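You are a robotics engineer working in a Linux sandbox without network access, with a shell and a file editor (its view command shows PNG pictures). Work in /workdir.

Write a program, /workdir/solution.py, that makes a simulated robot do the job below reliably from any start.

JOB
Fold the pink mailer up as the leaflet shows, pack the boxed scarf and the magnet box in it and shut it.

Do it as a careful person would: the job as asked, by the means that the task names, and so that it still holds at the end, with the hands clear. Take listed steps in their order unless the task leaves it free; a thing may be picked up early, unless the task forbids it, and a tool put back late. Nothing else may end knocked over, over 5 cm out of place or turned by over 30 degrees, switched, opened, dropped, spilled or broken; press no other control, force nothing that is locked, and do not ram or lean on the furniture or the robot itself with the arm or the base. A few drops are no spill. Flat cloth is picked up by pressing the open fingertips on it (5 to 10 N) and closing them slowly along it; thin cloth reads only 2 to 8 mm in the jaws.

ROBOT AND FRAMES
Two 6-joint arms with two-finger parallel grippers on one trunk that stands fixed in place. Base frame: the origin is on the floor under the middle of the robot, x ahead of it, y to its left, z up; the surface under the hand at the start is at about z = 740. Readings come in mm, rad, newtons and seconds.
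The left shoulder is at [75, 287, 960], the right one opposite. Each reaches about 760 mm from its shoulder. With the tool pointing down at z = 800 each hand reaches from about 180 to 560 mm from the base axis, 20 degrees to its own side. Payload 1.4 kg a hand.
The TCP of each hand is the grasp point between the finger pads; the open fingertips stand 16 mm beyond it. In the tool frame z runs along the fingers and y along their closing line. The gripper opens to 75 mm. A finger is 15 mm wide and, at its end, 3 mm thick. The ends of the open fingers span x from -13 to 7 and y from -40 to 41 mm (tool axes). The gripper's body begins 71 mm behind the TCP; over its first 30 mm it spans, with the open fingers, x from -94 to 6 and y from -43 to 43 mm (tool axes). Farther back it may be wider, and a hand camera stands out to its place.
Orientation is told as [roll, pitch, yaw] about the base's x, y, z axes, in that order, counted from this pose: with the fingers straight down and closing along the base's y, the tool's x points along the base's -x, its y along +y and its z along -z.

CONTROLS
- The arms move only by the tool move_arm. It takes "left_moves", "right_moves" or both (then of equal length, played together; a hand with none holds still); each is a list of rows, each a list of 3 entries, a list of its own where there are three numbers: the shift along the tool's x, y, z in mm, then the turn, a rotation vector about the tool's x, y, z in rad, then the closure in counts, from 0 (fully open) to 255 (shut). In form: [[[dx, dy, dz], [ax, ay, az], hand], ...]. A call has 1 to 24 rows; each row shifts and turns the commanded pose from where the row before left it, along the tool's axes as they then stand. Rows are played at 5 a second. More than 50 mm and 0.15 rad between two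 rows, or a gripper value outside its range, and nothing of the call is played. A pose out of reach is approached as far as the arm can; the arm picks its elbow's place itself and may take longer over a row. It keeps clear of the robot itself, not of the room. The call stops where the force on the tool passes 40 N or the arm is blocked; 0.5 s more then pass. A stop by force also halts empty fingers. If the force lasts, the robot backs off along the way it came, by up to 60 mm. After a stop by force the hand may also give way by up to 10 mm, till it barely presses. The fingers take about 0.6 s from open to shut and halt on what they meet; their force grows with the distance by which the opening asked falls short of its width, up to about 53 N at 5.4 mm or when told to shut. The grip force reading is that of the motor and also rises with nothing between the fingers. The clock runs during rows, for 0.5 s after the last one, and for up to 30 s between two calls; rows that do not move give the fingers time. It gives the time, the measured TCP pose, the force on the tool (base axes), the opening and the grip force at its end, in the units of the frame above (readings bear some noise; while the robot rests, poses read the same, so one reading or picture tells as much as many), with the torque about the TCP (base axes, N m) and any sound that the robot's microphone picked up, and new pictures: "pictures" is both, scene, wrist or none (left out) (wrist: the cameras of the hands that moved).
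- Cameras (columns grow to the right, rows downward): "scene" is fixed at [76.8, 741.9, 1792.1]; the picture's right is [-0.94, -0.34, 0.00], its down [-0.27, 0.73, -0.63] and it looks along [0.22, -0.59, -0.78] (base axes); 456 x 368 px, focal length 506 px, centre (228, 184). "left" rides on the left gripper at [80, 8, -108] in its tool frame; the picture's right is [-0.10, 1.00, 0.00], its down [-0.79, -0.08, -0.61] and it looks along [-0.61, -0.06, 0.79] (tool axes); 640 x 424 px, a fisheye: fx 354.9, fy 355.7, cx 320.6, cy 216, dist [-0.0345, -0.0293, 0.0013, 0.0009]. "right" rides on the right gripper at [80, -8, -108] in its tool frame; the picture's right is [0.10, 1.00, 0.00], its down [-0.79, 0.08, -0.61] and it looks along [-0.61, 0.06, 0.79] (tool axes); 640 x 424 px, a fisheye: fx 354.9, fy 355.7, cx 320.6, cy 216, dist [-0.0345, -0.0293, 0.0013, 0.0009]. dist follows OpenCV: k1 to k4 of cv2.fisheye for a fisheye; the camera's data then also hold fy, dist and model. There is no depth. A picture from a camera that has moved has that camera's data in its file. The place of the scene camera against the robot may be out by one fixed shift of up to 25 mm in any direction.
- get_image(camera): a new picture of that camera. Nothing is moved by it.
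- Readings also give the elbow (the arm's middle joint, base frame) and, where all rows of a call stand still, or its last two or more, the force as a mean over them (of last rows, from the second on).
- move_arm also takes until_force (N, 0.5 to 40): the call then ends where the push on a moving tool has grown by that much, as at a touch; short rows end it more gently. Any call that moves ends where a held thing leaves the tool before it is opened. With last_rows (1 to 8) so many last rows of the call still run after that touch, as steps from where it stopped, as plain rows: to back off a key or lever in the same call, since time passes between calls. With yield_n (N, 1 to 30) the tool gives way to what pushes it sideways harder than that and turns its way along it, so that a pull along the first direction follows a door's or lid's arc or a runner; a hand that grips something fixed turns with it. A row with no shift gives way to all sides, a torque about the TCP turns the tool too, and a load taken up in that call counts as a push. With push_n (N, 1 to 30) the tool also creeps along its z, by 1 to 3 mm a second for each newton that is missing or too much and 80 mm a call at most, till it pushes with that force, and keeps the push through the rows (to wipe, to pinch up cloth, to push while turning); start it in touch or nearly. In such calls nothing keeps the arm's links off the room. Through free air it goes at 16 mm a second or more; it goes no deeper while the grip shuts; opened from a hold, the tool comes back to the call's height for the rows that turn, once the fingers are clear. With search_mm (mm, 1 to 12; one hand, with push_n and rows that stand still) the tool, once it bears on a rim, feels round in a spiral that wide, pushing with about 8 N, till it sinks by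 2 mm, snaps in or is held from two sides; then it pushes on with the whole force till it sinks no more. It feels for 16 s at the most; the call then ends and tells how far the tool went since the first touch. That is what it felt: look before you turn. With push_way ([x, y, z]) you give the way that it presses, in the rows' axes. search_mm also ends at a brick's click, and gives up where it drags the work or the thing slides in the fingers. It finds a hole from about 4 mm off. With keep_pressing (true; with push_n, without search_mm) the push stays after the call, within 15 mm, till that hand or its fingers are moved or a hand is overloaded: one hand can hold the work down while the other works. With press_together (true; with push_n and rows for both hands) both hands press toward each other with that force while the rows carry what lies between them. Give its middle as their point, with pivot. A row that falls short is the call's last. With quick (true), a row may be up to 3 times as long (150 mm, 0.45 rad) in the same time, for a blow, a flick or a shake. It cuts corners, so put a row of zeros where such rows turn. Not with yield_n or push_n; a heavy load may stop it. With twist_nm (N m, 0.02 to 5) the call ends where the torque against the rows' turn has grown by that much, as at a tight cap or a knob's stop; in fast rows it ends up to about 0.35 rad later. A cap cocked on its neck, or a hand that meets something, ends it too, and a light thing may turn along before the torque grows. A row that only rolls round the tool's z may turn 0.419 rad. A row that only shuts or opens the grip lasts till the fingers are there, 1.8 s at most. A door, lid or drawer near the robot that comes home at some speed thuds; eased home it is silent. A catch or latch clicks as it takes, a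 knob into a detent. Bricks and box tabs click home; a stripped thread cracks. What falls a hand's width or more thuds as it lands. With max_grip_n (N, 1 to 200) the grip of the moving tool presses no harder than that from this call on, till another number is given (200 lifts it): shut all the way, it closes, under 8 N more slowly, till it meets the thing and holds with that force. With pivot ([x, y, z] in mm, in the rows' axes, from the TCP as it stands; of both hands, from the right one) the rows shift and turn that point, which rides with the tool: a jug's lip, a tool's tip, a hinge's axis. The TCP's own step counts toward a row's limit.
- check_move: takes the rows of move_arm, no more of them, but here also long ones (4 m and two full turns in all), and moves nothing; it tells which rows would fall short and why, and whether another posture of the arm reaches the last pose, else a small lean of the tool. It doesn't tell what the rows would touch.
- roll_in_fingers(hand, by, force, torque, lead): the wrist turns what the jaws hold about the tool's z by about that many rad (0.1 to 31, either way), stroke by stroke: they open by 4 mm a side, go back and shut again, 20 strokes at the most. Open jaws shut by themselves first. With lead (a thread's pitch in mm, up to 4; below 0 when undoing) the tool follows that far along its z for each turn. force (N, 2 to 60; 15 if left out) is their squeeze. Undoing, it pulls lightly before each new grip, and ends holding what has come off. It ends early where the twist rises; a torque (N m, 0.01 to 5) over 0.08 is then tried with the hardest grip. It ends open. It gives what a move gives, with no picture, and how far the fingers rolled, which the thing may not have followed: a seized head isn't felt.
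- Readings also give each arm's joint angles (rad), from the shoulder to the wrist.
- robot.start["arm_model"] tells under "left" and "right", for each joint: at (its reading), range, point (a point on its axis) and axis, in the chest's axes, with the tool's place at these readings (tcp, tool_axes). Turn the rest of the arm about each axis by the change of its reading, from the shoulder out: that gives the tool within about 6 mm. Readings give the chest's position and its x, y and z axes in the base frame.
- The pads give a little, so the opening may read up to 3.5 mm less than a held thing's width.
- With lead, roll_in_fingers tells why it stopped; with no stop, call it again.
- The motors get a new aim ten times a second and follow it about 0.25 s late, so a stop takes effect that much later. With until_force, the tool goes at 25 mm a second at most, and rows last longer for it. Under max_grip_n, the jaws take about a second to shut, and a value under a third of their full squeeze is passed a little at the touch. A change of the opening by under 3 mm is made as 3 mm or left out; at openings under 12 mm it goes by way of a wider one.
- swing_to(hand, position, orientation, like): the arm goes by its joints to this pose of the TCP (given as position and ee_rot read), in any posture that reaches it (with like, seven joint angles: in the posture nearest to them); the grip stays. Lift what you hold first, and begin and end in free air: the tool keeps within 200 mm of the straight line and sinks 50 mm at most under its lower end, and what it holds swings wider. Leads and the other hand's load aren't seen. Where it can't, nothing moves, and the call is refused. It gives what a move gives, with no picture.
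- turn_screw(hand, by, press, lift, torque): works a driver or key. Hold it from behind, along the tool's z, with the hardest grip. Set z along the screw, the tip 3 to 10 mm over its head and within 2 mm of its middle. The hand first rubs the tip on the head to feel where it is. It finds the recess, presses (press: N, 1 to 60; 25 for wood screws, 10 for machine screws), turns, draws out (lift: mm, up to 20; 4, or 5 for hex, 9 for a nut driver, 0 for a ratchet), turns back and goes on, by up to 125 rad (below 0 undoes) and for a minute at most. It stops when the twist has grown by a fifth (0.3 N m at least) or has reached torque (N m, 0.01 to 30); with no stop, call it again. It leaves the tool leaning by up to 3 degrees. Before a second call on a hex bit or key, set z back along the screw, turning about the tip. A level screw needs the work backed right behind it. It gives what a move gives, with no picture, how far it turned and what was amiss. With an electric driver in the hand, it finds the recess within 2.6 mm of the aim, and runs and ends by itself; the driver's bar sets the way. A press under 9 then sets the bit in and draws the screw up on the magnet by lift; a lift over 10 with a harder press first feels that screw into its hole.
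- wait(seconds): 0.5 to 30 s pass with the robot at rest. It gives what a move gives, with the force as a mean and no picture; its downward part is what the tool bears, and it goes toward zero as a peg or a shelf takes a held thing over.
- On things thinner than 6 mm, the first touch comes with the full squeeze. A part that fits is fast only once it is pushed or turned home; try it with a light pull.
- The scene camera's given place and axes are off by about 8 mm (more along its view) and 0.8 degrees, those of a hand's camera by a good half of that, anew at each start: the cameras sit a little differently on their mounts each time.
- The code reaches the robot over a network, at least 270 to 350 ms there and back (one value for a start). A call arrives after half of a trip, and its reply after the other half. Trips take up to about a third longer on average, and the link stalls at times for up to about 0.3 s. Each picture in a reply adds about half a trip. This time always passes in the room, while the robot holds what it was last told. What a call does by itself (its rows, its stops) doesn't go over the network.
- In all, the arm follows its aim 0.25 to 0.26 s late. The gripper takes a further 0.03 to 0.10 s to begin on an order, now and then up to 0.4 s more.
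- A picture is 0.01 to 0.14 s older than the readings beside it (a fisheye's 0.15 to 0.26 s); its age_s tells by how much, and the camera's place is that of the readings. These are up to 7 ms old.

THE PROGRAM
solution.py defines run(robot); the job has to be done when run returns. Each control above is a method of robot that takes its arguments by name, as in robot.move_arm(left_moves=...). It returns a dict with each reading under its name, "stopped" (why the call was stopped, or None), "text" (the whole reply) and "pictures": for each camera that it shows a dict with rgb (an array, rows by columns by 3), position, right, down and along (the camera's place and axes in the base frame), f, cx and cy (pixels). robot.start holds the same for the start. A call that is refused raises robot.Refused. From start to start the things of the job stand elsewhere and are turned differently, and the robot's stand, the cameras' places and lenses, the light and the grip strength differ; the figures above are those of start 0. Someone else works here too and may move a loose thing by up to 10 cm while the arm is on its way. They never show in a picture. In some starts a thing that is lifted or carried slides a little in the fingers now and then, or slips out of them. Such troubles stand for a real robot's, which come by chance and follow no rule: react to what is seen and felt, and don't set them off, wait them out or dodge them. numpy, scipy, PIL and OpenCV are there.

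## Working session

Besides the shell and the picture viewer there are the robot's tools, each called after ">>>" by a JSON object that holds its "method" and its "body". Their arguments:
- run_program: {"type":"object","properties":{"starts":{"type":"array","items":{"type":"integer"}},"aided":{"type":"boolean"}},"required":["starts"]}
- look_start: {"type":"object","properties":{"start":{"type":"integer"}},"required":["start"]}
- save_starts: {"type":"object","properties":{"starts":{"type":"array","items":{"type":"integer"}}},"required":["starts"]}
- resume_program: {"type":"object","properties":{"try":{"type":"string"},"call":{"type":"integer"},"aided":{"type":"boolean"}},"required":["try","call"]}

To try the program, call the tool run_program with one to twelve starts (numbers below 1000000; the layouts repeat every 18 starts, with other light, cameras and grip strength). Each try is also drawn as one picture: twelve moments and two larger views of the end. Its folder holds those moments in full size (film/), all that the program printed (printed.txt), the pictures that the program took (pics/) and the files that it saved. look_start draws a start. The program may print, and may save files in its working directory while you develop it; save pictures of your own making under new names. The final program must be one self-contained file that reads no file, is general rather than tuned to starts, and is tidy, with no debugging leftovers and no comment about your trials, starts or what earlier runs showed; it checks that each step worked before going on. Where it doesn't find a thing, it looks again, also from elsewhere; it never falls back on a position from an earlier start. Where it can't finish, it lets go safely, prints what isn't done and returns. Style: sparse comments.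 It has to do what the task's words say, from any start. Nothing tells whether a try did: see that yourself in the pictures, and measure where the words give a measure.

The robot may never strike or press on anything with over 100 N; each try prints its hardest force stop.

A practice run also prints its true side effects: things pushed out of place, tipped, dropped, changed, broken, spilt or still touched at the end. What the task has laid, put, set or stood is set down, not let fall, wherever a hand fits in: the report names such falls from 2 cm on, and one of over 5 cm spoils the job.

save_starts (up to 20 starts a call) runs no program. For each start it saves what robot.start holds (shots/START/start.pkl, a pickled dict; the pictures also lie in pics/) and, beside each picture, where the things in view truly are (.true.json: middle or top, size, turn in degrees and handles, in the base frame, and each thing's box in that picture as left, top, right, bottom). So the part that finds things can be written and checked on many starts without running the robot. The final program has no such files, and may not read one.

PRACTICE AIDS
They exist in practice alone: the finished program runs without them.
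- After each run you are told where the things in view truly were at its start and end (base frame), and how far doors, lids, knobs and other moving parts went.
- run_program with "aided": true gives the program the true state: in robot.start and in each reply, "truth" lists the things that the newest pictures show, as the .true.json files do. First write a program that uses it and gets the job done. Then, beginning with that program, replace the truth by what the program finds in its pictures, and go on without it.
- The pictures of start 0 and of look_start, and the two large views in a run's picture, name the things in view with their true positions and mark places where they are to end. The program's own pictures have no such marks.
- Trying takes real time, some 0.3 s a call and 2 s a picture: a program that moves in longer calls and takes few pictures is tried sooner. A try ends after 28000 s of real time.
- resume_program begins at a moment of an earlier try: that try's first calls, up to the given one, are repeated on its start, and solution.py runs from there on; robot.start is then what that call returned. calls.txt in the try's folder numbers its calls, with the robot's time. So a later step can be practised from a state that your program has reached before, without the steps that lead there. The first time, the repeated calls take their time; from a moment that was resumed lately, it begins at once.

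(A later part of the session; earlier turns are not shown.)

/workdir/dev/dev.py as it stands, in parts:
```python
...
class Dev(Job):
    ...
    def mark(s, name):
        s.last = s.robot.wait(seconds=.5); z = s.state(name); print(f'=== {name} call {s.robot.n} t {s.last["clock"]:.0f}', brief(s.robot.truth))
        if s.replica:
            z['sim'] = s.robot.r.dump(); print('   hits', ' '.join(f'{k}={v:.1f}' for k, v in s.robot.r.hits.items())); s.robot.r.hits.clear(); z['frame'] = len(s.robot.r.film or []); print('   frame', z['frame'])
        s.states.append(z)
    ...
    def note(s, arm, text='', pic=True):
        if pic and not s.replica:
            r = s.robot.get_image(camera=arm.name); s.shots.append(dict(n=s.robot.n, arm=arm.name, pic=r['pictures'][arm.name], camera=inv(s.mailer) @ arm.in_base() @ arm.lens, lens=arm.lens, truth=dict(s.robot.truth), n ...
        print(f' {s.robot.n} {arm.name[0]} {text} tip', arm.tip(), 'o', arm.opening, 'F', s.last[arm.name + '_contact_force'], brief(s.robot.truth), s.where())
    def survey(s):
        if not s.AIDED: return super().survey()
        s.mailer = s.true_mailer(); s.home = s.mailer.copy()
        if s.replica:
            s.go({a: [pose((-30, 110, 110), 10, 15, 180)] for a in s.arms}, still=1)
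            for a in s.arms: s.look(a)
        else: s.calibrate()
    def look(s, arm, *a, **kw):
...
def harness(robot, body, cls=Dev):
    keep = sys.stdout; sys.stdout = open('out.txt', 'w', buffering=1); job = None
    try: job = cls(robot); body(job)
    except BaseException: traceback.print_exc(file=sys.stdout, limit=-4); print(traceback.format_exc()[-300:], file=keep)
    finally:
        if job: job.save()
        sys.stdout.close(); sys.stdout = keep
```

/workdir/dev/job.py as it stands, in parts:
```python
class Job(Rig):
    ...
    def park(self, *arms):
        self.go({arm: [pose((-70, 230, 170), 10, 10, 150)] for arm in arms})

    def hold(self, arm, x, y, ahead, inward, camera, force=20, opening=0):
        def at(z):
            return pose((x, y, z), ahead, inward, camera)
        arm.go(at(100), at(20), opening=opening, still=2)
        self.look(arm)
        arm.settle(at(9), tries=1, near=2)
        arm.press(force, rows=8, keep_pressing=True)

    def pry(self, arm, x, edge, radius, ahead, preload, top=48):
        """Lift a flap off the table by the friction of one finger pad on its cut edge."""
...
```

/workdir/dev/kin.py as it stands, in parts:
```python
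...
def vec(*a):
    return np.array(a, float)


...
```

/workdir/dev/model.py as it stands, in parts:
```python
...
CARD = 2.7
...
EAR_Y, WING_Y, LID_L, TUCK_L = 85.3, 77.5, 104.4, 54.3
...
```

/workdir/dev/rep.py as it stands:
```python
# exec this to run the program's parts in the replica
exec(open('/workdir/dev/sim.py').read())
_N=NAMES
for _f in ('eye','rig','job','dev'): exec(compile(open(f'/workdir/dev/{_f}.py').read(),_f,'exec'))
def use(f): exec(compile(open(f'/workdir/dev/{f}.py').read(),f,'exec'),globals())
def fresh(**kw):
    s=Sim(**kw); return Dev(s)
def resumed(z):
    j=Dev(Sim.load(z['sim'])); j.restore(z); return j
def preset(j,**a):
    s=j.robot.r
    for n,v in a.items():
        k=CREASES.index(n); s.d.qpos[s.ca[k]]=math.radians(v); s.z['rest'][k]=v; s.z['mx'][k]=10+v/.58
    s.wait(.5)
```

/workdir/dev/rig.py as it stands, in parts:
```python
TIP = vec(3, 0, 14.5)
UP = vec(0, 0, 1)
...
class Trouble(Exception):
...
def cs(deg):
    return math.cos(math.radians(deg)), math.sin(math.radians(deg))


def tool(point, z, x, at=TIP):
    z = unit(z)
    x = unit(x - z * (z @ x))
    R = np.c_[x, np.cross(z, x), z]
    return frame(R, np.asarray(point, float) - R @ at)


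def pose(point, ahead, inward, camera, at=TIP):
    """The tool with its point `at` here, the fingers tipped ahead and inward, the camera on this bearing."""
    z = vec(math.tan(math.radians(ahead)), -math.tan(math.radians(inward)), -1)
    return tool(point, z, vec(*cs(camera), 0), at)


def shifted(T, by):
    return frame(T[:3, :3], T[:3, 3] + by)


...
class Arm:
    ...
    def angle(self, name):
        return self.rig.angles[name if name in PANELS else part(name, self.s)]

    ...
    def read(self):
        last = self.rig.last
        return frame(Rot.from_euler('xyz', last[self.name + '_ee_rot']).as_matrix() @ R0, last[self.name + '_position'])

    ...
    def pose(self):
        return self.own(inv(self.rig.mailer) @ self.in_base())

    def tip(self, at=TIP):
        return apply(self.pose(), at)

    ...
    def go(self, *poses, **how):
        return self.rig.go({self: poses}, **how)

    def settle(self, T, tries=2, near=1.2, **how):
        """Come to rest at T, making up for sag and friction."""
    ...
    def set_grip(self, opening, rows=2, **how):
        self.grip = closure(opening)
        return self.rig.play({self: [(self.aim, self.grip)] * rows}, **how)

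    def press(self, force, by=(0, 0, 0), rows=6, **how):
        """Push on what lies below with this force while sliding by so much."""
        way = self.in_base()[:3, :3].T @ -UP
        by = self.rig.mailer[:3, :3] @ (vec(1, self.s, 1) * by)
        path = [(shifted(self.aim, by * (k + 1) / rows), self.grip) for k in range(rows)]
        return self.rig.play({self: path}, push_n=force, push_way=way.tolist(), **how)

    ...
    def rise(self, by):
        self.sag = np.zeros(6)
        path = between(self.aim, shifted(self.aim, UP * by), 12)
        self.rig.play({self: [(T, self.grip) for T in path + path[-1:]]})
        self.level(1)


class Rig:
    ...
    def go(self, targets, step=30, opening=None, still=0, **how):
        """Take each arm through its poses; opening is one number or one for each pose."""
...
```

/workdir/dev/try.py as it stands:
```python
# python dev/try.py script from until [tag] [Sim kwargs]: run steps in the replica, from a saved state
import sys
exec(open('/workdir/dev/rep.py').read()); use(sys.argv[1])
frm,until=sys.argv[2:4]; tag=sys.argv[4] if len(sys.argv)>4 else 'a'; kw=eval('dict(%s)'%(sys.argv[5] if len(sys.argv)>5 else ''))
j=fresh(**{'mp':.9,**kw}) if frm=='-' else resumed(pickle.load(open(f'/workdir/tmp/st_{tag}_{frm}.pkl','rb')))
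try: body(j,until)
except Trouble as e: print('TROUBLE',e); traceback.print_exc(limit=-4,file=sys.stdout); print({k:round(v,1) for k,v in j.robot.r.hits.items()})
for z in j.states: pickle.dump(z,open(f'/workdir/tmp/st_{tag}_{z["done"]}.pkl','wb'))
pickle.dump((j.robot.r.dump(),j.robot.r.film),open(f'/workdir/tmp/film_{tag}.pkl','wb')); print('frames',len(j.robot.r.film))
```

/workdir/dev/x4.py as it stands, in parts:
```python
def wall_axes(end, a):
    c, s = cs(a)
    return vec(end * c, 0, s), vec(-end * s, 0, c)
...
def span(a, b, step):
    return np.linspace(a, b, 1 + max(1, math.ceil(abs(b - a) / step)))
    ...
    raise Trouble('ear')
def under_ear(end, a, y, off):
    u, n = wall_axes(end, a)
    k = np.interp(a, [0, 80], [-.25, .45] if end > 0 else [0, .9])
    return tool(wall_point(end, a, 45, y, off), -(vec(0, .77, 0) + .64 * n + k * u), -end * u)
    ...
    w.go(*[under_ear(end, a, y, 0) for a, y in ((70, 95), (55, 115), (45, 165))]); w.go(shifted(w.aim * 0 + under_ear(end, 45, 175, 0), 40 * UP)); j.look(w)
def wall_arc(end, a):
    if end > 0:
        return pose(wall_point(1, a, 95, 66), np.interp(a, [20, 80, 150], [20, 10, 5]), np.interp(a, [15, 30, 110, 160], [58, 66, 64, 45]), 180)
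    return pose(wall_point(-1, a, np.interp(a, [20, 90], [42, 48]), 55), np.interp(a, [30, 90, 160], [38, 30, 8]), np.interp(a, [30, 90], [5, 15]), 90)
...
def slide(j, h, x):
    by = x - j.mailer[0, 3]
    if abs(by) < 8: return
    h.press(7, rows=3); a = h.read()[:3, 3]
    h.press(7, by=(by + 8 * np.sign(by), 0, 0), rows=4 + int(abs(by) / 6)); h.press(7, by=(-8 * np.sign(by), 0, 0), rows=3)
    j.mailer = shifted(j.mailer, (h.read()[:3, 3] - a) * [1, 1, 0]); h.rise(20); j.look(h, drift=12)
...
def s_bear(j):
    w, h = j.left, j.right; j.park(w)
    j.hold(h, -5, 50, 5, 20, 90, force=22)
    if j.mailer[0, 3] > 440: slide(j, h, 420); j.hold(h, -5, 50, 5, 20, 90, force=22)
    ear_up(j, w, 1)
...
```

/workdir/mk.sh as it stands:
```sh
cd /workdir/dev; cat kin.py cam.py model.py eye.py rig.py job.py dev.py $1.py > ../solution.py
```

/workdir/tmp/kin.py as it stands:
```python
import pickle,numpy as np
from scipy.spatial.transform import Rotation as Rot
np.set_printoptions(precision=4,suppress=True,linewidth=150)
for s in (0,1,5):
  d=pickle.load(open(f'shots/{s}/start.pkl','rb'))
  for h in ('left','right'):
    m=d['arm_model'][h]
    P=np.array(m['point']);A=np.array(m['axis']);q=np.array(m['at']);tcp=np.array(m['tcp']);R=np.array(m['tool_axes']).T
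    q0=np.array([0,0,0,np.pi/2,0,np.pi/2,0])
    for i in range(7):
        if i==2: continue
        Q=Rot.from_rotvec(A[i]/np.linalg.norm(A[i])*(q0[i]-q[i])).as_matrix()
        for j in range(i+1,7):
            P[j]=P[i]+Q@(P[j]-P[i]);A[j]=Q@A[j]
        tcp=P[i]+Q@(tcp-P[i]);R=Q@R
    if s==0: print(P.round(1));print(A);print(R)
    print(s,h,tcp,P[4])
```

```bash
cd /workdir && python - <<'E'
s=open('dev/x4.py').read()
a=s.index('def under_ear'); b=s.index('def wall_arc')
s=s[:a]+'''def on_ear(end, a, opening=0):
    """The tool with its lower finger on the underside of an ear that stands 42 degrees off its wall."""
    u, n = wall_axes(end, a)
    d = cs(42)[0] * vec(0, 1, 0) + cs(42)[1] * n
    k = np.interp(a, [0, 75], [-.2, .45] if end > 0 else [0, .8])
    r = np.interp(a, [0, 75], [36, 28] if end > 0 else [40, 46])
    return tool(vec(54 * end, EAR_Y, CARD / 2) + r * u + 14 * d, -(d + k * u), -end * u, TIP + [0, max(0, opening / 2 - 2), 0])
def lift(j, w, end):
    T = on_ear(end, 0, 36)
    w.go(shifted(T, (0, 70, 40)), opening=36); w.settle(shifted(T, (0, 52, -1)), 1); j.look(w)
    w.settle(shifted(T, (0, 40, -3)), 1); w.go(shifted(T, (0, 15, -3)), shifted(T, (0, -2, -1)), step=8, still=1); j.note(w, 'in')
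    w.go(*[on_ear(end, 0, o) for o in (29, 22, 15, 8)], opening=(29, 22, 15, 8), still=1); j.note(w, 'near')
    w.set_grip(0, rows=4, max_grip_n=GRIP); j.note(w, 'grip %.1f' % j.last[w.name + '_grip_force'])
    for lo, hi in ((4, 30), (34, 55), (60, 80)):
        w.go(*[on_ear(end, a) for a in span(lo, hi, 4)], still=1); j.note(w, 'lift %.1f' % j.last[w.name + '_grip_force'])
    w.go(*[on_ear(end, a) for a in span(75, 45, 8)], still=1); j.note(w, 'back')
    T = on_ear(end, 45); w.set_grip(26, max_grip_n=200); w.go(shifted(T, -T[:3, 2] * 45 + (0, 15, -10)), shifted(T, -T[:3, 2] * 45 + (0, 40, 20))); j.look(w); w.set_grip(0)
GRIP = 6
'''+s[b:]
s=s.replace("slide(j, h, 420)","slide(j, h, 410)")
open('dev/x4.py','w').write(s)
E
time python dev/try.py x4 - s_blift a "at=(381,20),mu=(.8,.45),mp=1.2" 2>&1 | cut -c1-200 | tail -n +10
```

```text
=== s_bear call 20 t 27 bearL23
   hits r_finger_0:floor=25.5 l_finger_0:table=7.4 l_finger_0:bearL=7.5
   frame 88
 24 l look  tip [ 89.  136.5  23. ] moved [-1.  -0.3  0.7] bearL23 M [382.  21.] -0 tilt 0
 27 l in tip [89.1 84.6 17.7] o 35.9 F [8.8, 2.9, -1.6] bearL38 M [382.  21.] -0 tilt 0
 28 l near tip [90.  95.8  9.3] o 8.0 F [-4.2, 0.2, 3.8] bearL39 M [382.  21.] -0 tilt 0
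 29 l grip 7.0 tip [90.  95.  10.2] o 2.7 F [-3.7, 0.8, 3.0] bearL43 M [382.  21.] -0 tilt 0
 30 l lift 7.0 tip [81.2 97.5 23.1] o 5.2 F [9.4, 0.6, -3.1] back21 bearL43 M [382.  21.] -0 tilt 0
 31 l lift 7.0 tip [70.4 99.2 30.7] o 8.2 F [9.5, 1.6, -2.1] back39 bearL46 M [382.  21.] 0 tilt 0
 32 l lift 7.0 tip [ 58.3 100.   34.8] o 11.0 F [5.8, 3.3, 6.0] back57 bearL48 M [382.  21.] 0 tilt 0
 33 l back tip [72.5 99.3 29.1] o 6.2 F [-8.3, 3.8, 5.4] back35 bearL44 M [382.  21.] 0 tilt 0
 36 l look  tip [ 56.1 168.6  72.7] moved [ 1.1 -0.9  0.8] back24 bearL23 M [382.  21.] 0 tilt 0
=== s_blift call 38 t 52 back24 bearL23
   hits r_finger_0:floor=27.0 l_finger_0:bearL=10.4 l_finger_1:bearL=3.6
   frame 162
frames 162
real	0m17.255s
user	0m17.065s
sys	0m0.187s
```

```bash
cd /workdir && for g in 14 30; do sed "s/^GRIP = 6/GRIP = $g/" dev/x4.py > dev/x4_$g.py; cp tmp/st_a_s_bear.pkl tmp/st_g${g}_s_bear.pkl; python dev/try.py x4_$g s_bear s_blift g$g 2>&1 | cut -c1-200 | tail -n +4 & done; wait; rm dev/x4_*.py
```

```text
 29 l grip 15.0 tip [90.9 95.7 10.6] o 2.6 F [-3.4, 1.2, 2.6] bearL43 M [382.  21.] -0 tilt 0
 30 l lift 14.9 tip [80.2 97.4 24.5] o 3.1 F [7.3, 1.1, -2.4] back24 bearL43 M [383.  21.] -0 tilt 0
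 31 l lift 14.9 tip [68.4 99.1 31.2] o 5.4 F [7.4, 2.2, -1.8] back44 bearL45 M [383.  21.] -0 tilt 0
 32 l lift 15.0 tip [ 55.5 100.1  33.5] o 7.6 F [4.7, 4.5, 4.9] back65 bearL48 M [383.  21.] -0 tilt 0
 33 l back tip [69.9 98.4 30.9] o 2.6 F [-9.4, 5.4, 8.1] back44 bearL43 M [383.  21.] -1 tilt 0
 36 l look  tip [ 51.3 169.2  73.2] moved [-4.1 -0.2 -0. ] back28 bearL23 M [383.  21.] -1 tilt 0
=== s_blift call 38 t 52 back29 bearL23
   hits r_finger_0:floor=27.7 l_finger_0:bearL=18.9 l_finger_1:bearL=6.1
   frame 74
frames 74
 29 l grip 31.0 tip [90.9 95.8 10.6] o 2.6 F [-3.4, 1.2, 2.6] bearL43 M [382.  21.] -0 tilt 0
 30 l lift 30.9 tip [80.3 97.  23.9] o 2.5 F [7.8, -0.7, -4.0] back25 bearL44 M [383.  22.] -1 tilt 0
 31 l lift 31.1 tip [67.2 97.7 31.9] o 2.5 F [9.0, 1.7, -3.5] back48 bearL45 M [384.  22.] -1 tilt 1
 32 l lift 31.1 tip [53.6 97.9 34.6] o 2.5 F [3.7, 5.0, 7.2] back73 bearL46 fearR2 outerR2 M [385.  22.] -2 tilt 2
 33 l back tip [71.  97.5 29.7] o 2.5 F [-6.1, 1.6, 4.9] back46 bearL44 M [385.  22.] -2 tilt 0
 36 l look  tip [ 46.9 169.   73.2] moved [-8.5 -0.5 -0. ] back34 bearL23 M [385.  22.] -2 tilt 0
=== s_blift call 38 t 52 back34 bearL23
   hits r_finger_0:floor=27.8 l_finger_0:bearL=33.8 l_finger_1:bearL=20.1
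   frame 74
frames 74
```

```bash
cd /workdir && sed -i "s/^GRIP = 6/GRIP = 25/" dev/x4.py && sh mk.sh x4; sed -n 24,28p runs/014_start2/calls.txt | cut -c1-150
```

```text
24 37.5 s move_arm
25 37.8 s get_image
26 39.3 s wait
27 41.3 s move_arm
28 42.9 s move_arm
```

>>> {"method": "resume_program", "body": {"try": "014_start2", "call": 26, "aided": true}}

```text
start 2: the program ran to its end; ended at 149 s after 66 calls; force stops 0; side effects: mailer right inner is still touched; picture: runs/015_start2/film.png
truly, at the start (base frame, mm): pink mailer middle [381.0, -30.0, 741.0], turned -90.0 degrees; boxed scarf middle [441.0, 331.0, 749.0], turned -101.0 degrees; pink mailer inside top [385.0, -30.0, 743.0], turned -90.0 degrees; magnet box middle [411.0, -353.0, 748.0], turned -110.0 degrees; pink mailer right front ear middle [298.0, -139.0, 741.0], turned to -0.0 degrees (shut 90.0, open 0.0); pink mailer left front ear middle [298.0, 79.0, 741.0], turned to -0.0 degrees (shut 90.0, open 0.0); pink mailer left wall top middle [381.0, 123.0, 741.0], turned to 0.0 degrees (shut 90.0, open 0.0); pink mailer left inner wall middle [381.0, 156.0, 741.0], turned to 0.0 degrees (shut 90.0, open 0.0); pink mailer left outer wall middle [381.0, 89.0, 741.0], turned to -0.0 degrees (shut 90.0, open 0.0); pink mailer right outer wall middle [381.0, -149.0, 741.0], turned to -0.0 degrees (shut 90.0, open 0.0); pink mailer right wall top middle [381.0, -183.0, 741.0], turned to 0.0 degrees (shut 90.0, open 0.0); pink mailer right inner wall middle [381.0, -216.0, 741.0], turned to 0.0 degrees (shut 90.0, open 0.0); pink mailer front wall middle [297.0, -30.0, 741.0], turned to 0.0 degrees (shut 90.0, open 0.0); pink mailer left back ear middle [464.0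, 79.0, 741.0], turned to 0.0 degrees (shut 90.0, open 0.0); pink mailer right back ear middle [464.0, -139.0, 741.0], turned to 0.0 degrees (shut 90.0, open 0.0); pink mailer back wall middle [466.0, -30.0, 741.0], turned to -0.0 degrees (shut 90.0, open 0.0)
truly, at the end (base frame, mm): pink mailer middle [311.0, -22.0, 742.0], turned -68.0 degrees; boxed scarf middle [441.0, 331.0, 749.0], turned -101.0 degrees; pink mailer inside top [315.0, -21.0, 743.0], turned -68.0 degrees; magnet box middle [411.0, -353.0, 748.0], turned -110.0 degrees; pink mailer right inner wall middle [381.0, -195.0, 741.0], turned to 1.0 degrees (shut 90.0, open 0.0); pink mailer right wall top middle [368.0, -164.0, 741.0], turned to -0.9 degrees (shut 90.0, open 0.0); pink mailer right outer wall middle [356.0, -133.0, 742.0], turned to -0.0 degrees (shut 90.0, open 0.0); pink mailer right back ear middle [419.0, -96.0, 764.0], turned to -0.0 degrees (shut 90.0, open 0.0); pink mailer right front ear middle [275.0, -154.0, 742.0], turned to 1.4 degrees (shut 90.0, open 0.0); pink mailer left lid wing middle [391.0, 116.0, 830.0], turned to 1.2 degrees (shut 90.0, open 0.0); pink mailer tuck flap middle [473.0, 43.0, 892.0], turned to 0.0 degrees (shut 90.0, open 0.0); pink mailer lid middle [428.0, 24.0, 830.0], turned to 1.0 degrees (shut 90.0, open 0.0); pink mailer right lid wing middle [465.0, -68.0, 830.0], turned to 0.0 degrees (shut 90.0, open 0.0); pink mailer back wall middle [379.0, 5.0, 765.0], turned to 50.6 degrees (shut 90.0, open 0.0); pink mailer front wall middle [233.0, -54.0, 742.0], turned to 0.0 degrees (shut 90.0, open 0.0); pink mailer left back ear middle [332.0, 101.0, 770.0], turned to 23.4 degrees (shut 90.0, open 0.0)
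truly, parts that move: pink mailer right front ear turns from 90 (shut) to 0 (open) degrees: -0 at the start, -0 to 3 on the way, 1.4 at the end; pink mailer left front ear turns from 90 (shut) to 0 (open) degrees: -0 at the start, -0 to -0 on the way, 0 at the end; pink mailer left wall top turns from 90 (shut) to 0 (open) degrees: 0 at the start, 0 to 0.5 on the way, 0.4 at the end; pink mailer left inner wall turns from 90 (shut) to 0 (open) degrees: 0 at the start, 0 to 0 on the way, -0 at the end; pink mailer left outer wall turns from 90 (shut) to 0 (open) degrees: -0 at the start, -1.1 to 0.1 on the way, 0 at the end; pink mailer right outer wall turns from 90 (shut) to 0 (open) degrees: -0 at the start, -0 to 5.1 on the way, -0 at the end; pink mailer right wall top turns from 90 (shut) to 0 (open) degrees: 0 at the start, -0.9 to 5 on the way, -0.9 at the end; pink mailer right inner wall turns from 90 (shut) to 0 (open) degrees: 0 at the start, 0 to 4 on the way, 1 at the end
```

```bash
cd /workdir; cut -c1-190 $(ls -d runs/*/ | tail -1)out.txt
```

```text
resumed /workdir/runs/014_start2/states.pkl s_bear
 30 l look 210/232 tip [ 89.5 135.   24.6] moved [ 0.6 -2.2  3.8] bearL19 M [381.0, -30.0] 0 tilt 0
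 34 l in tip [88.3 85.4 19.2] o 36.2 F [-4.8, 2.0, 3.9] bearL35 M [382.0, -30.0] 0 tilt 0
 36 l near tip [90.8 97.1  8.7] o 7.7 F [-1.6, -0.7, 2.4] bearL36 M [382.0, -30.0] 0 tilt 0
 38 l grip 25.3 tip [90.4 95.3 10.3] o 2.3 F [-5.0, 0.3, 4.4] bearL42 M [382.0, -29.0] 0 tilt 0
 40 l lift 29.3 tip [81.5 95.2 24.1] o 2.9 F [7.9, -4.2, -6.9] bearL44 back20 M [381.0, -29.0] 1 tilt 0
 42 l lift 27.5 tip [68.8 95.3 33.1] o 3.8 F [6.6, -1.2, -4.3] bearL45 back43 M [381.0, -29.0] 1 tilt 0
 44 l lift 24.3 tip [53.1 95.9 34.9] o 4.3 F [1.5, 3.4, 3.8] bearL46 back68 M [381.0, -29.0] 0 tilt 0
 46 l back tip [74.6 95.6 32.4] o 2.5 F [-5.2, 2.1, 6.8] bearL43 back47 M [386.0, -29.0] -2 tilt 0
 49 l look 235/278 tip [ 47.9 168.   70.8] moved [-14.1  -1.6  -3. ] bearL24 back29 M [386.0, -29.0] -2 tilt 0
=== s_blift call 51 t 73 bearL24 back29
 54 r look 320/337 tip [  0.3 167.2  24.7] moved [ 0.7 -2.7  1.3] bearL24 back29 M [386.0, -29.0] -2 tilt 0
=== s_side call 58 t 88 bearL24 back29
 62 l look 120/123 tip [150.4 154.5  20. ] moved [3.6 1.9 2.6] bearL24 back29 M [386.0, -28.0] -2 tilt 0
 65 l top 100: 96 tip [47.9 67.8 94.2] o 0.0 F [8.1, 4.3, -2.3] outerR2 topR5 innerR3 bearL24 bearR-2 back78 M [368.0, -27.0] 4 tilt 11
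 67 l top 100: 100 tip [41.1 67.2 93.5] o 0.0 F [7.3, 2.3, -2.3] outerR3 topR5 innerR3 bearL24 bearR-3 back83 M [366.0, -26.0] 4 tilt 10
 69 l look 12/60 tip [134.7  68.1  49.3] moved [0. 0. 0.] fearR2 outerR5 topR5 innerR4 bearL24 bearR4 back26 wingL-3 M [368.0, -27.0] 4 tilt 14
 71 l top 118: 116 tip [15.6 65.9 87.6] o 0.0 F [6.4, 0.0, -3.0] bearL24 back91 lid2 M [353.0, -21.0] 8 tilt 0
 73 l look 43/160 tip [127.5  68.6  58.7] moved [ 2.1  2.3 -2. ] bearL24 back45 M [353.0, -21.0] 8 tilt 0
 75 l top 135: 132 tip [-4.3 65.5 72.1] o 0.0 F [3.8, 0.3, -2.3] bearL24 back96 lid3 M [340.0, -20.0] 12 tilt 0
 77 l top 135: 134 tip [-7.3 64.3 68.9] o 0.0 F [5.5, 0.0, -2.1] bearL24 back96 lid2 M [337.0, -20.0] 13 tilt 0
 79 l look 32/149 tip [118.8  67.   72.9] moved [ 1.9  0.9 -1.1] fearR2 outerR2 bearL24 back46 M [337.0, -20.0] 13 tilt 2
 81 l top 150: 149 tip [-20.6  65.3  51.2] o 0.0 F [7.9, 0.3, -3.5] bearL24 back96 lid2 M [324.0, -20.0] 18 tilt 0
 83 l look 31/154 tip [108.1  64.2  79.9] moved [ 3.5 -1.9 -0.4] bearL24 back50 M [324.0, -20.0] 18 tilt 0
 85 l top 165: 162 tip [-28.1  64.1  31.2] o 0.0 F [1.0, 2.5, 3.2] bearL24 back91 M [314.0, -22.0] 21 tilt 0
 87 l top 165: 165 tip [-28.8  64.4  27.5] o 0.0 F [2.8, 2.6, 2.9] bearL24 back86 M [311.0, -22.0] 22 tilt 0
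 89 l look 29/166 tip [93.  65.9 88.2] moved [-0.2  0.9 -0.5] bearL23 back51 M [311.0, -22.0] 22 tilt 0
 91 l look 32/192 tip [ 94.5 184.8 144.5] moved [1.3 0.4 2.3] bearL23 back51 M [311.0, -22.0] 22 tilt 0
=== s_bover call 92 t 149 bearL23 back51
```

View /workdir/runs/015_start2/film.png

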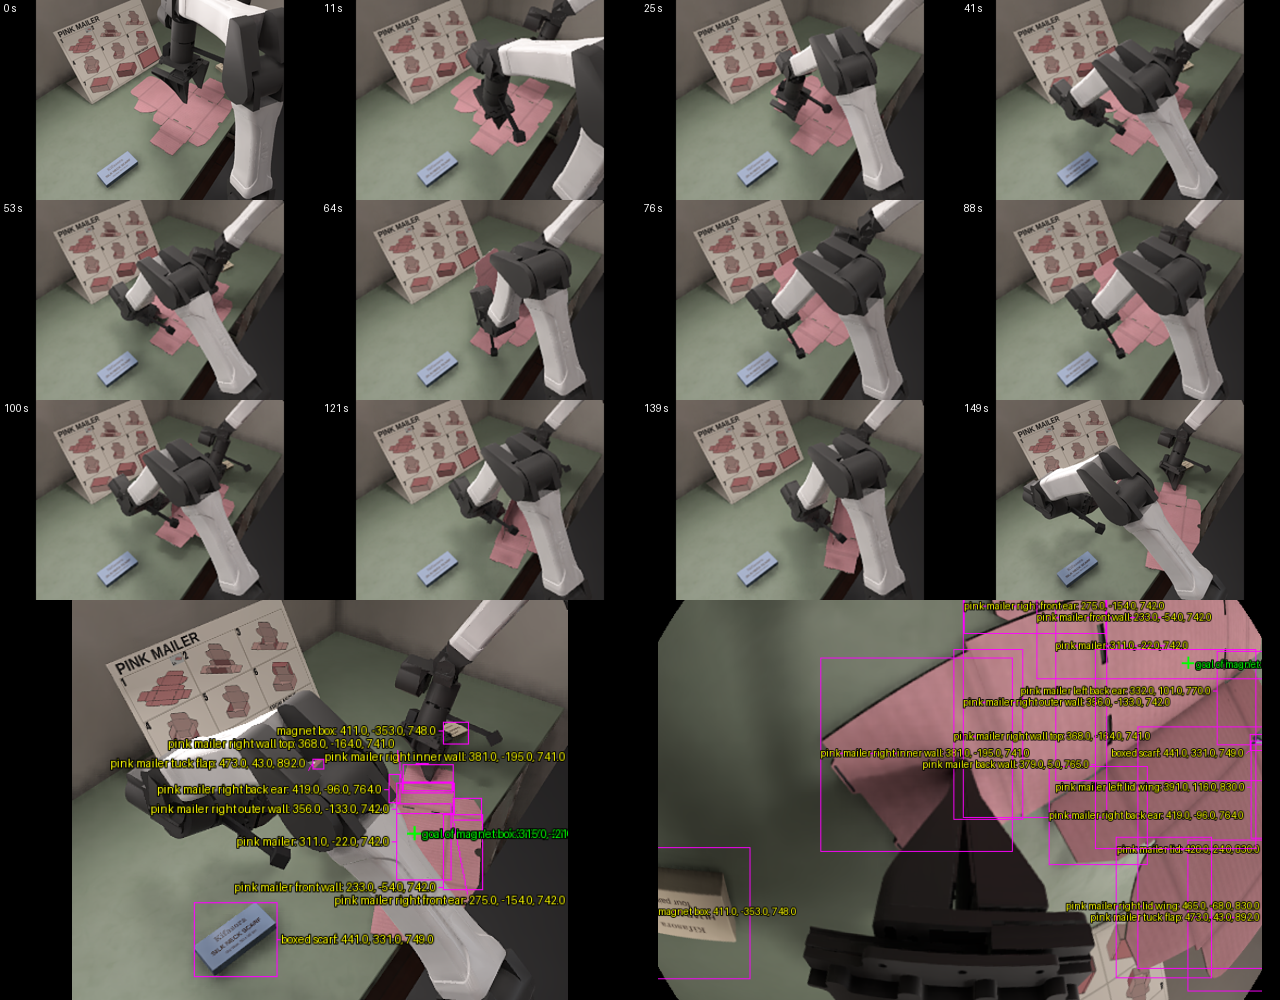

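```bash
cd /workdir && cat runs/015_start2/printed.txt | head -20; sed -n 26,45p runs/015_start2/calls.txt | cut -c1-100 | tr '\n' ';'
```

```text
26 39.3 s wait;27 41.3 s move_arm;28 42.9 s move_arm;29 44.4 s move_arm;30 44.7 s get_image;31 46.4 s move_arm;32 47.8 s move_arm;33 50.2 s move_arm;34 50.5 s get_image;35 52.5 s move_arm;36 52.8 s get_image;37 55.1 s move_arm;38 55.4 s get_image;39 58.3 s move_arm;40 58.6 s get_image;41 61.2 s move_arm;42 61.5 s get_image;43 63.9 s move_arm;44 64.2 s get_image;45 66.4 s move_arm;
```

```bash
cd /workdir && cat > dev/x5.py <<'E'

def wall_axes(end, a):
    c, s = cs(a)
    return vec(end * c, 0, s), vec(-end * s, 0, c)
def wall_point(end, a, r, y, off=3.5):
    u, n = wall_axes(end, a)
    return np.maximum(vec(54 * end, y, CARD / 2) + r * u - off * n, [-1e3, -1e3, 5])
def wall_angle(end, p, off=3.5):
    x, z = end * p[0] - 54, p[2] - 1.4
    return math.degrees(math.atan2(z, x) + math.asin(off / max(math.hypot(x, z), 20)))
def span(a, b, step):
    return np.linspace(a, b, 1 + max(1, math.ceil(abs(b - a) / step)))
def on_wing(a, opening=0):
    u, n = wall_axes(1, a)
    E = np.interp(a, [0, 20, 80], [40, 38, 15])
    d = cs(E)[0] * vec(0, 1, 0) + cs(E)[1] * n
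    k = np.interp(a, [0, 80], [-.45, .3])
    r = np.interp(a, [0, 80], [122, 110])
    return tool(vec(54, WING_Y, CARD / 2) + r * u + 15 * d, -(d + k * u), -u, TIP + [0, max(0, opening / 2 - 2), 0])
def lift(j, w, on, top):
    T = on(0, 36)
    w.go(shifted(T, (0, 70, 40)), opening=36); w.settle(shifted(T, (0, 54, -1)), 1); j.look(w)
    w.settle(shifted(T, (0, 42, -3)), 1); w.go(shifted(T, (0, 15, -3)), shifted(T, (0, -2, -1)), step=8, still=1); j.note(w, 'in')
    w.go(*[on(0, o) for o in (29, 22, 15, 8)], opening=(29, 22, 15, 8), still=1)
    w.set_grip(0, rows=4, max_grip_n=20); j.note(w, 'grip %.1f' % j.last[w.name + '_grip_force'])
    for lo, hi in ((3, 30), (33, 60), (63, top)):
        w.go(*[on(a) for a in span(lo, hi, 4)], still=1); j.note(w, 'lift %.1f' % j.last[w.name + '_grip_force'])
    w.go(*[on(a) for a in span(top, 50, 6)], still=1); j.note(w, 'back')
    T = on(50); w.set_grip(30, max_grip_n=200); w.go(shifted(T, -T[:3, 2] * 55 + (0, 0, -5))); j.look(w); w.set_grip(0)
def wall_arc(end, a):
    return pose(wall_point(1, a, R, 66), np.interp(a, [20, 80, 150], [20, 10, 5]), np.interp(a, [15, 30, 110, 160], [58, 66, 64, 45]), 180)
R = 85
def enter(j, w, end, a):
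    T = wall_arc(end, a); out = vec(0, 85, 0)
    w.go(shifted(T, out * 1.2 + UP * 30)); w.settle(shifted(T, out + UP), 1); j.look(w); w.go(T, step=12)
def push(j, w, end, start, top):
    w.go(*[wall_arc(end, a) for a in span(start, top, 6)], still=2); j.note(w, 'top %d: %.0f' % (top, wall_angle(end, w.tip()))); j.note(w.other, 'holder')
    back = .58 * (top - 10) - 20
    w.go(*[wall_arc(end, a) for a in span(top, back, 10)], still=1)
    return back
def s_survey(j): j.survey()
def s_wing(j):
    w, h = j.left, j.right; j.park(w)
    j.hold(h, 0, 50, 15, 20, 90, force=22); j.note(h, 'holder')
    for pre in (20, 26, 32):
        j.pry(w, 172, 128.7, 51, 32, pre, top=42)
        if w.angle('wing') > 8: return
    raise Trouble('wing')
def s_blift(j): lift(j, j.left, on_wing, 85)
def s_front(j):
    h = j.right; h.rise(20)
    T = lambda z: pose((-30, 0, z), 42, 10, 90)
    h.go(T(30), T(16), still=2); j.look(h); h.settle(T(8), 1); h.press(3, rows=5); j.note(h, 'touch')
    h.press(16, by=(-20, 5, 0), rows=8, keep_pressing=True); j.note(h, 'press')
def s_bover(j):
    w = j.left; a = 18; enter(j, w, 1, a)
    for top in (105, 120, 135, 150, 165):
        a = push(j, w, 1, a, top); j.look(w, drift=8)
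STEPS = [s_survey, s_wing, s_blift, s_front, s_bover]
def body(j, until=None):
    names = [f.__name__ for f in STEPS]
    for f in STEPS[names.index(j.done) + 1 if j.done else 0:]:
        f(j); j.mark(f.__name__)
        if f.__name__ == until: break
def run(robot): harness(robot, body)
E
time python dev/try.py x5 - s_bover a "at=(381,-30),mu=(.9,.4),mp=1.2" 2>&1 | cut -c1-200 | tail -n +6
```

```text
 7 r look  tip [-1.2 50.  22.7] moved [-0.1  1.   1.2]  M [381. -30.] -0 tilt 0
 9 r holder tip [ 1.  48.2  4.3] o 0 F [-6.7, -4.3, 29.0]  M [382. -29.] -0 tilt 0
 11 l look  tip [179.2 101.3  25.1] moved [-0.7  1.4  0.1]  M [383. -29.] -0 tilt 0
 16 l pried tip [186.   63.6  43.6] o 75.0 F [-4.4, 3.5, -3.1] wingL14 M [388. -30.] -3 tilt 0
 18 l look  tip [168.4 117.1  47.8] moved [-11.2   8.7   0.6] wingL14 M [388. -30.] -3 tilt 0
=== s_wing call 19 t 26 wingL14
   hits r_finger_0:floor=27.7 l_finger_0:table=7.3 l_finger_0:wingL=5.3
   frame 86
 23 l look  tip [174.8 132.7  23.4] moved [-1.4 -0.   0.4] wingL14 M [389. -30.] -3 tilt 0
 25 l in tip [183.1  86.   19.7] o 36.0 F [-7.3, 8.1, 4.6] wingL28 M [392. -31.] -5 tilt 0
 27 l grip 21.0 tip [182.9  89.1  17.5] o 2.5 F [0.1, 3.3, 3.2] wingL40 M [392. -31.] -5 tilt 0
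 28 l lift 21.1 tip [160.8  94.1  64.2] o 2.6 F [12.1, -1.8, -3.8] back21 lid7 wingL37 M [394. -29.] -5 tilt 0
 29 l lift 21.0 tip [119.6  97.4 101.1] o 2.6 F [9.9, 1.5, -2.5] back51 lid10 wingL29 M [398. -28.] -7 tilt 0
 30 l lift 21.0 tip [ 76.4 101.3 110.5] o 2.5 F [10.1, 5.7, 0.3] back78 lid9 wingL25 M [401. -31.] -9 tilt 0
 31 l back tip [133.1  93.8  98.8] o 2.6 F [-4.1, 3.1, 6.5] back49 lid2 wingL32 M [401. -30.] -8 tilt 0
 34 l look  tip [ 84.2 148.  104. ] moved [-24.4   8.    0.8] back35 wingL18 M [401. -30.] -8 tilt 0
=== s_blift call 36 t 50 back37 wingL18
   hits r_finger_0:floor=41.7 l_finger_0:wingL=21.5 l_finger_1:wingL=11.7
   frame 159
 39 r look  tip [-28.7   0.9  15.1] moved [ 3.7 -2.6  0.7] back36 wingL18 M [393. -33.] -8 tilt 0
 42 r touch tip [-29.3   2.3   3.9] o 0 F [-4.4, -6.8, 9.8] back36 wingL18 M [394. -33.] -8 tilt 0
 43 r press tip [-32.1   2.3   3.6] o 0 F [3.1, 0.8, 21.6] back37 wingL18 M [392. -33.] -8 tilt 0
=== s_front call 44 t 60 back37 wingL18
   hits r_finger_0:floor=19.1
   frame 189
 48 l look  tip [139.7 155.2  24. ] moved [ 4.   4.3 -0.6] back36 wingL18 M [392. -33.] -8 tilt 0
 50 l top 105: 95 tip [51.  75.7 75. ] o 0 F [20.0, 7.1, -4.8] front5 back94 lid-16 wingL22 M [390. -37.] -10 tilt 5
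 50 r holder tip [-32.1   2.6   5.5] o 0 F [-1.3, 5.2, 12.8] front5 back94 lid-16 wingL22 M [390. -37.] -10 tilt 5
 52 l look  tip [124.4  75.6  43.6] moved [-0.5  9.2  0.6] back47 wingL19 M [390. -38.] -10 tilt 0
 53 l top 120: 118 tip [18.7 67.8 74.5] o 0 F [12.2, 1.5, -0.5] back121 lid7 wingL18 M [391. -41.] -12 tilt 0
 53 r holder tip [-29.1   1.8   3.5] o 0 F [0.8, 0.7, 13.8] back121 lid7 wingL18 M [391. -41.] -12 tilt 0
 55 l look  tip [114.4  72.1  53.5] moved [-3.2  6.3 -0.5] back64 wingL18 M [390. -41.] -12 tilt 0
 56 l top 135: 133 tip [ 0.9 67.  63.1] o 0 F [10.9, 0.7, -0.1] back132 lid7 wingL18 M [390. -40.] -12 tilt 0
 56 r holder tip [-30.2  -0.6   3.5] o 0 F [1.0, 1.0, 13.6] back132 lid7 wingL18 M [390. -40.] -12 tilt 0
 58 l look  tip [110.8  64.6  62.1] moved [ 0.5 -1.2 -0.4] back69 wingL18 M [390. -40.] -12 tilt 0
 59 l top 150: 140 tip [-6.  66.5 56.3] o 0 F [16.6, 6.1, 8.6] back139 lid4 bearL-7 wingL18 bearR-7 M [389. -40.] -11 tilt 0
 59 r holder tip [-30.4  -1.    3.5] o 0 F [-1.5, -2.1, 20.4] back139 lid4 bearL-7 wingL18 bearR-7 M [389. -40.] -11 tilt 0
 61 l look  tip [100.9  64.8  70.9] moved [ 1.  -1.1  0.9] back73 wingL18 M [389. -39.] -11 tilt 0
 62 l top 165: 142 tip [-6.2 63.8 53.1] o 0 F [15.1, 15.6, 26.7] back143 lid-2 bearL-12 wingL18 bearR-12 M [389. -39.] -11 tilt 0
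 62 r holder tip [-31.3  -1.4   3.5] o 0 F [-3.9, -3.5, 23.9] back143 lid-2 bearL-12 wingL18 bearR-12 M [389. -39.] -11 tilt 0
 64 l look  tip [89.9 64.6 76.5] moved [ 1.8 -1.2  0.6] back76 wingL18 M [388. -39.] -11 tilt 0
=== s_bover call 65 t 105 back76 wingL18
   hits r_finger_0:floor=22.9 l_finger_2:wingL=8.3 l_finger_1:wingL=2.6 l_finger_0:wingL=7.5 l_rail:wingL=8.1 l_finger_0:lid=20.4 r_rail:tuck=2.3 r_rail:lid=3.5
   frame 360
frames 360
real	0m35.726s
user	0m35.732s
sys	0m0.072s
```

```bash
cd /workdir && sed -i 's/j.hold(h, 0, 50, 15, 20, 90, force=22)/j.hold(h, 5, 25, 18, 15, 90, force=28)/' dev/x5.py && sh mk.sh x5
```

```text
(no output)
```

>>> {"method": "resume_program", "body": {"try": "014_start2", "call": 9, "aided": true}}

```text
start 2: the program ran to its end; ended at 67 s after 37 calls; force stops 1, the hardest at 40 N; side effects: mailer is still touched; picture: runs/016_start2/film.png
truly, at the start (base frame, mm): pink mailer middle [381.0, -30.0, 741.0], turned -90.0 degrees; boxed scarf middle [441.0, 331.0, 749.0], turned -101.0 degrees; pink mailer inside top [385.0, -30.0, 743.0], turned -90.0 degrees; magnet box middle [411.0, -353.0, 748.0], turned -110.0 degrees; pink mailer right front ear middle [298.0, -139.0, 741.0], turned to -0.0 degrees (shut 90.0, open 0.0); pink mailer left front ear middle [298.0, 79.0, 741.0], turned to -0.0 degrees (shut 90.0, open 0.0); pink mailer left wall top middle [381.0, 123.0, 741.0], turned to 0.0 degrees (shut 90.0, open 0.0); pink mailer left inner wall middle [381.0, 156.0, 741.0], turned to 0.0 degrees (shut 90.0, open 0.0); pink mailer left outer wall middle [381.0, 89.0, 741.0], turned to -0.0 degrees (shut 90.0, open 0.0); pink mailer right outer wall middle [381.0, -149.0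, 741.0], turned to -0.0 degrees (shut 90.0, open 0.0); pink mailer right wall top middle [381.0, -183.0, 741.0], turned to 0.0 degrees (shut 90.0, open 0.0); pink mailer right inner wall middle [381.0, -216.0, 741.0], turned to 0.0 degrees (shut 90.0, open 0.0); pink mailer front wall middle [297.0, -30.0, 741.0], turned to 0.0 degrees (shut 90.0, open 0.0); pink mailer left back ear middle [464.0, 79.0, 741.0], turned to 0.0 degrees (shut 90.0, open 0.0); pink mailer right back ear middle [464.0, -139.0, 741.0], turned to 0.0 degrees (shut 90.0, open 0.0); pink mailer back wall middle [466.0, -30.0, 741.0], turned to -0.0 degrees (shut 90.0, open 0.0)
truly, at the end (base frame, mm): pink mailer middle [387.0, -36.0, 741.0], turned -100.0 degrees; boxed scarf middle [441.0, 331.0, 749.0], turned -101.0 degrees; pink mailer inside top [391.0, -37.0, 743.0], turned -100.0 degrees; pink mailer left lid wing middle [570.0, 33.0, 742.0], turned to 0.5 degrees (shut 90.0, open 0.0); pink mailer back wall middle [471.0, -51.0, 741.0], turned to -0.0 degrees (shut 90.0, open 0.0); pink mailer front wall middle [304.0, -21.0, 742.0], turned to 0.1 degrees (shut 90.0, open 0.0); pink mailer left back ear middle [488.0, 57.0, 742.0], turned to 0.0 degrees (shut 90.0, open 0.0); pink mailer right outer wall middle [366.0, -153.0, 742.0], turned to 0.0 degrees (shut 90.0, open 0.0); pink mailer right back ear middle [450.0, -157.0, 742.0], turned to 0.1 degrees (shut 90.0, open 0.0); pink mailer right front ear middle [286.0, -128.0, 742.0], turned to 0.0 degrees (shut 90.0, open 0.0); pink mailer right wall top middle [360.0, -186.0, 742.0], turned to -0.0 degrees (shut 90.0, open 0.0); pink mailer lid middle [552.0, -65.0, 742.0], turned to 0.2 degrees (shut 90.0, open 0.0); pink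 mailer left outer wall middle [408.0, 81.0, 742.0], turned to 0.0 degrees (shut 90.0, open 0.0); pink mailer left front ear middle [324.0, 86.0, 742.0], turned to 0.0 degrees (shut 90.0, open 0.0); pink mailer right inner wall middle [355.0, -219.0, 742.0], turned to -0.0 degrees (shut 90.0, open 0.0); pink mailer left wall top middle [414.0, 115.0, 742.0], turned to 0.0 degrees (shut 90.0, open 0.0)
truly, parts that move: pink mailer right front ear turns from 90 (shut) to 0 (open) degrees: -0 at the start, -0 to -0 on the way, 0 at the end; pink mailer left front ear turns from 90 (shut) to 0 (open) degrees: -0 at the start, -0 to -0 on the way, 0 at the end; pink mailer left wall top turns from 90 (shut) to 0 (open) degrees: 0 at the start, 0 to 0 on the way, 0 at the end; pink mailer left inner wall turns from 90 (shut) to 0 (open) degrees: 0 at the start, 0 to 0 on the way, 0 at the end; pink mailer left outer wall turns from 90 (shut) to 0 (open) degrees: -0 at the start, -0 to -0 on the way, 0 at the end; pink mailer right outer wall turns from 90 (shut) to 0 (open) degrees: -0 at the start, -0 to 0.2 on the way, 0 at the end; pink mailer right wall top turns from 90 (shut) to 0 (open) degrees: 0 at the start, 0 to 0 on the way, -0 at the end; pink mailer right inner wall turns from 90 (shut) to 0 (open) degrees: 0 at the start, 0 to 0 on the way, -0 at the end
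call last):
  File "solution.py", line 714, in harness
    try: job = cls(robot); body(job)
                           ~~~~^^^^^
  File "solution.py", line 781, in body
    f(j); j.mark(f.__name__)
    ~^^^
  File "solution.py", line 766, in s_wing
    raise Trouble('wing')
<run_path>.Trouble: wing
```

```bash
cd /workdir; cut -c1-190 $(ls -d runs/*/ | tail -1)out.txt
```

```text
resumed /workdir/runs/014_start2/states.pkl s_survey
 12 r look 201/202 tip [ 1.6 26.4 19.1] moved [-1.1  1.4 -1.8]  M [381.0, -30.0] 0 tilt 0
 16 r holder tip [ 4.4 26.7  0.9] o 0.0 F [-12.7, -3.0, 29.1]  M [381.0, -30.0] 0 tilt 0
 18 l look 116/114 tip [180.6 100.5  30.1] moved [1.4 0.5 4.9]  M [381.0, -30.0] 0 tilt 0
   ! 22 stopped in row 5 (right hand): the force on the tool passed its limit at 40 N (the readings are from after the stop); the commanded pose is now the measured one
 24 l pried tip [181.   74.9  47.3] o 75.1 F [1.8, 0.0, -3.2]  M [384.0, -30.0] -1 tilt 0
 26 l look 122/116 tip [171.1 111.1  42. ] moved [-4.9  2.1 -2.5]  M [384.0, -30.0] -1 tilt 0
 28 l look 117/116 tip [178.6 103.1  30. ] moved [1.3 1.7 2.1]  M [384.0, -30.0] -1 tilt 0
 34 l pried tip [181.7  55.6  47.1] o 75.1 F [-1.1, 0.3, -2.4]  M [385.0, -33.0] -5 tilt 0
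 36 l look 118/118 tip [164.  121.8  43. ] moved [-10.   12.   -2.8]  M [385.0, -33.0] -5 tilt 0
 38 l look 116/115 tip [178.5 103.9  29.6] moved [1.1 1.9 2.1]  M [385.0, -33.0] -5 tilt 0
 44 l pried tip [183.6  49.   46.7] o 75.1 F [1.1, 1.2, -2.4]  M [387.0, -36.0] -10 tilt 0
 46 l look 41/115 tip [173.1 113.7  37.5] moved [-2.1  3.6 -5.2]  M [387.0, -36.0] -10 tilt 0
Traceback (most recent call last):
  File "solution.py", line 714, in harness
    try: job = cls(robot); body(job)
                           ~~~~^^^^^
  File "solution.py", line 781, in body
    f(j); j.mark(f.__name__)
    ~^^^
  File "solution.py", line 766, in s_wing
    raise Trouble('wing')
<run_path>.Trouble: wing
```

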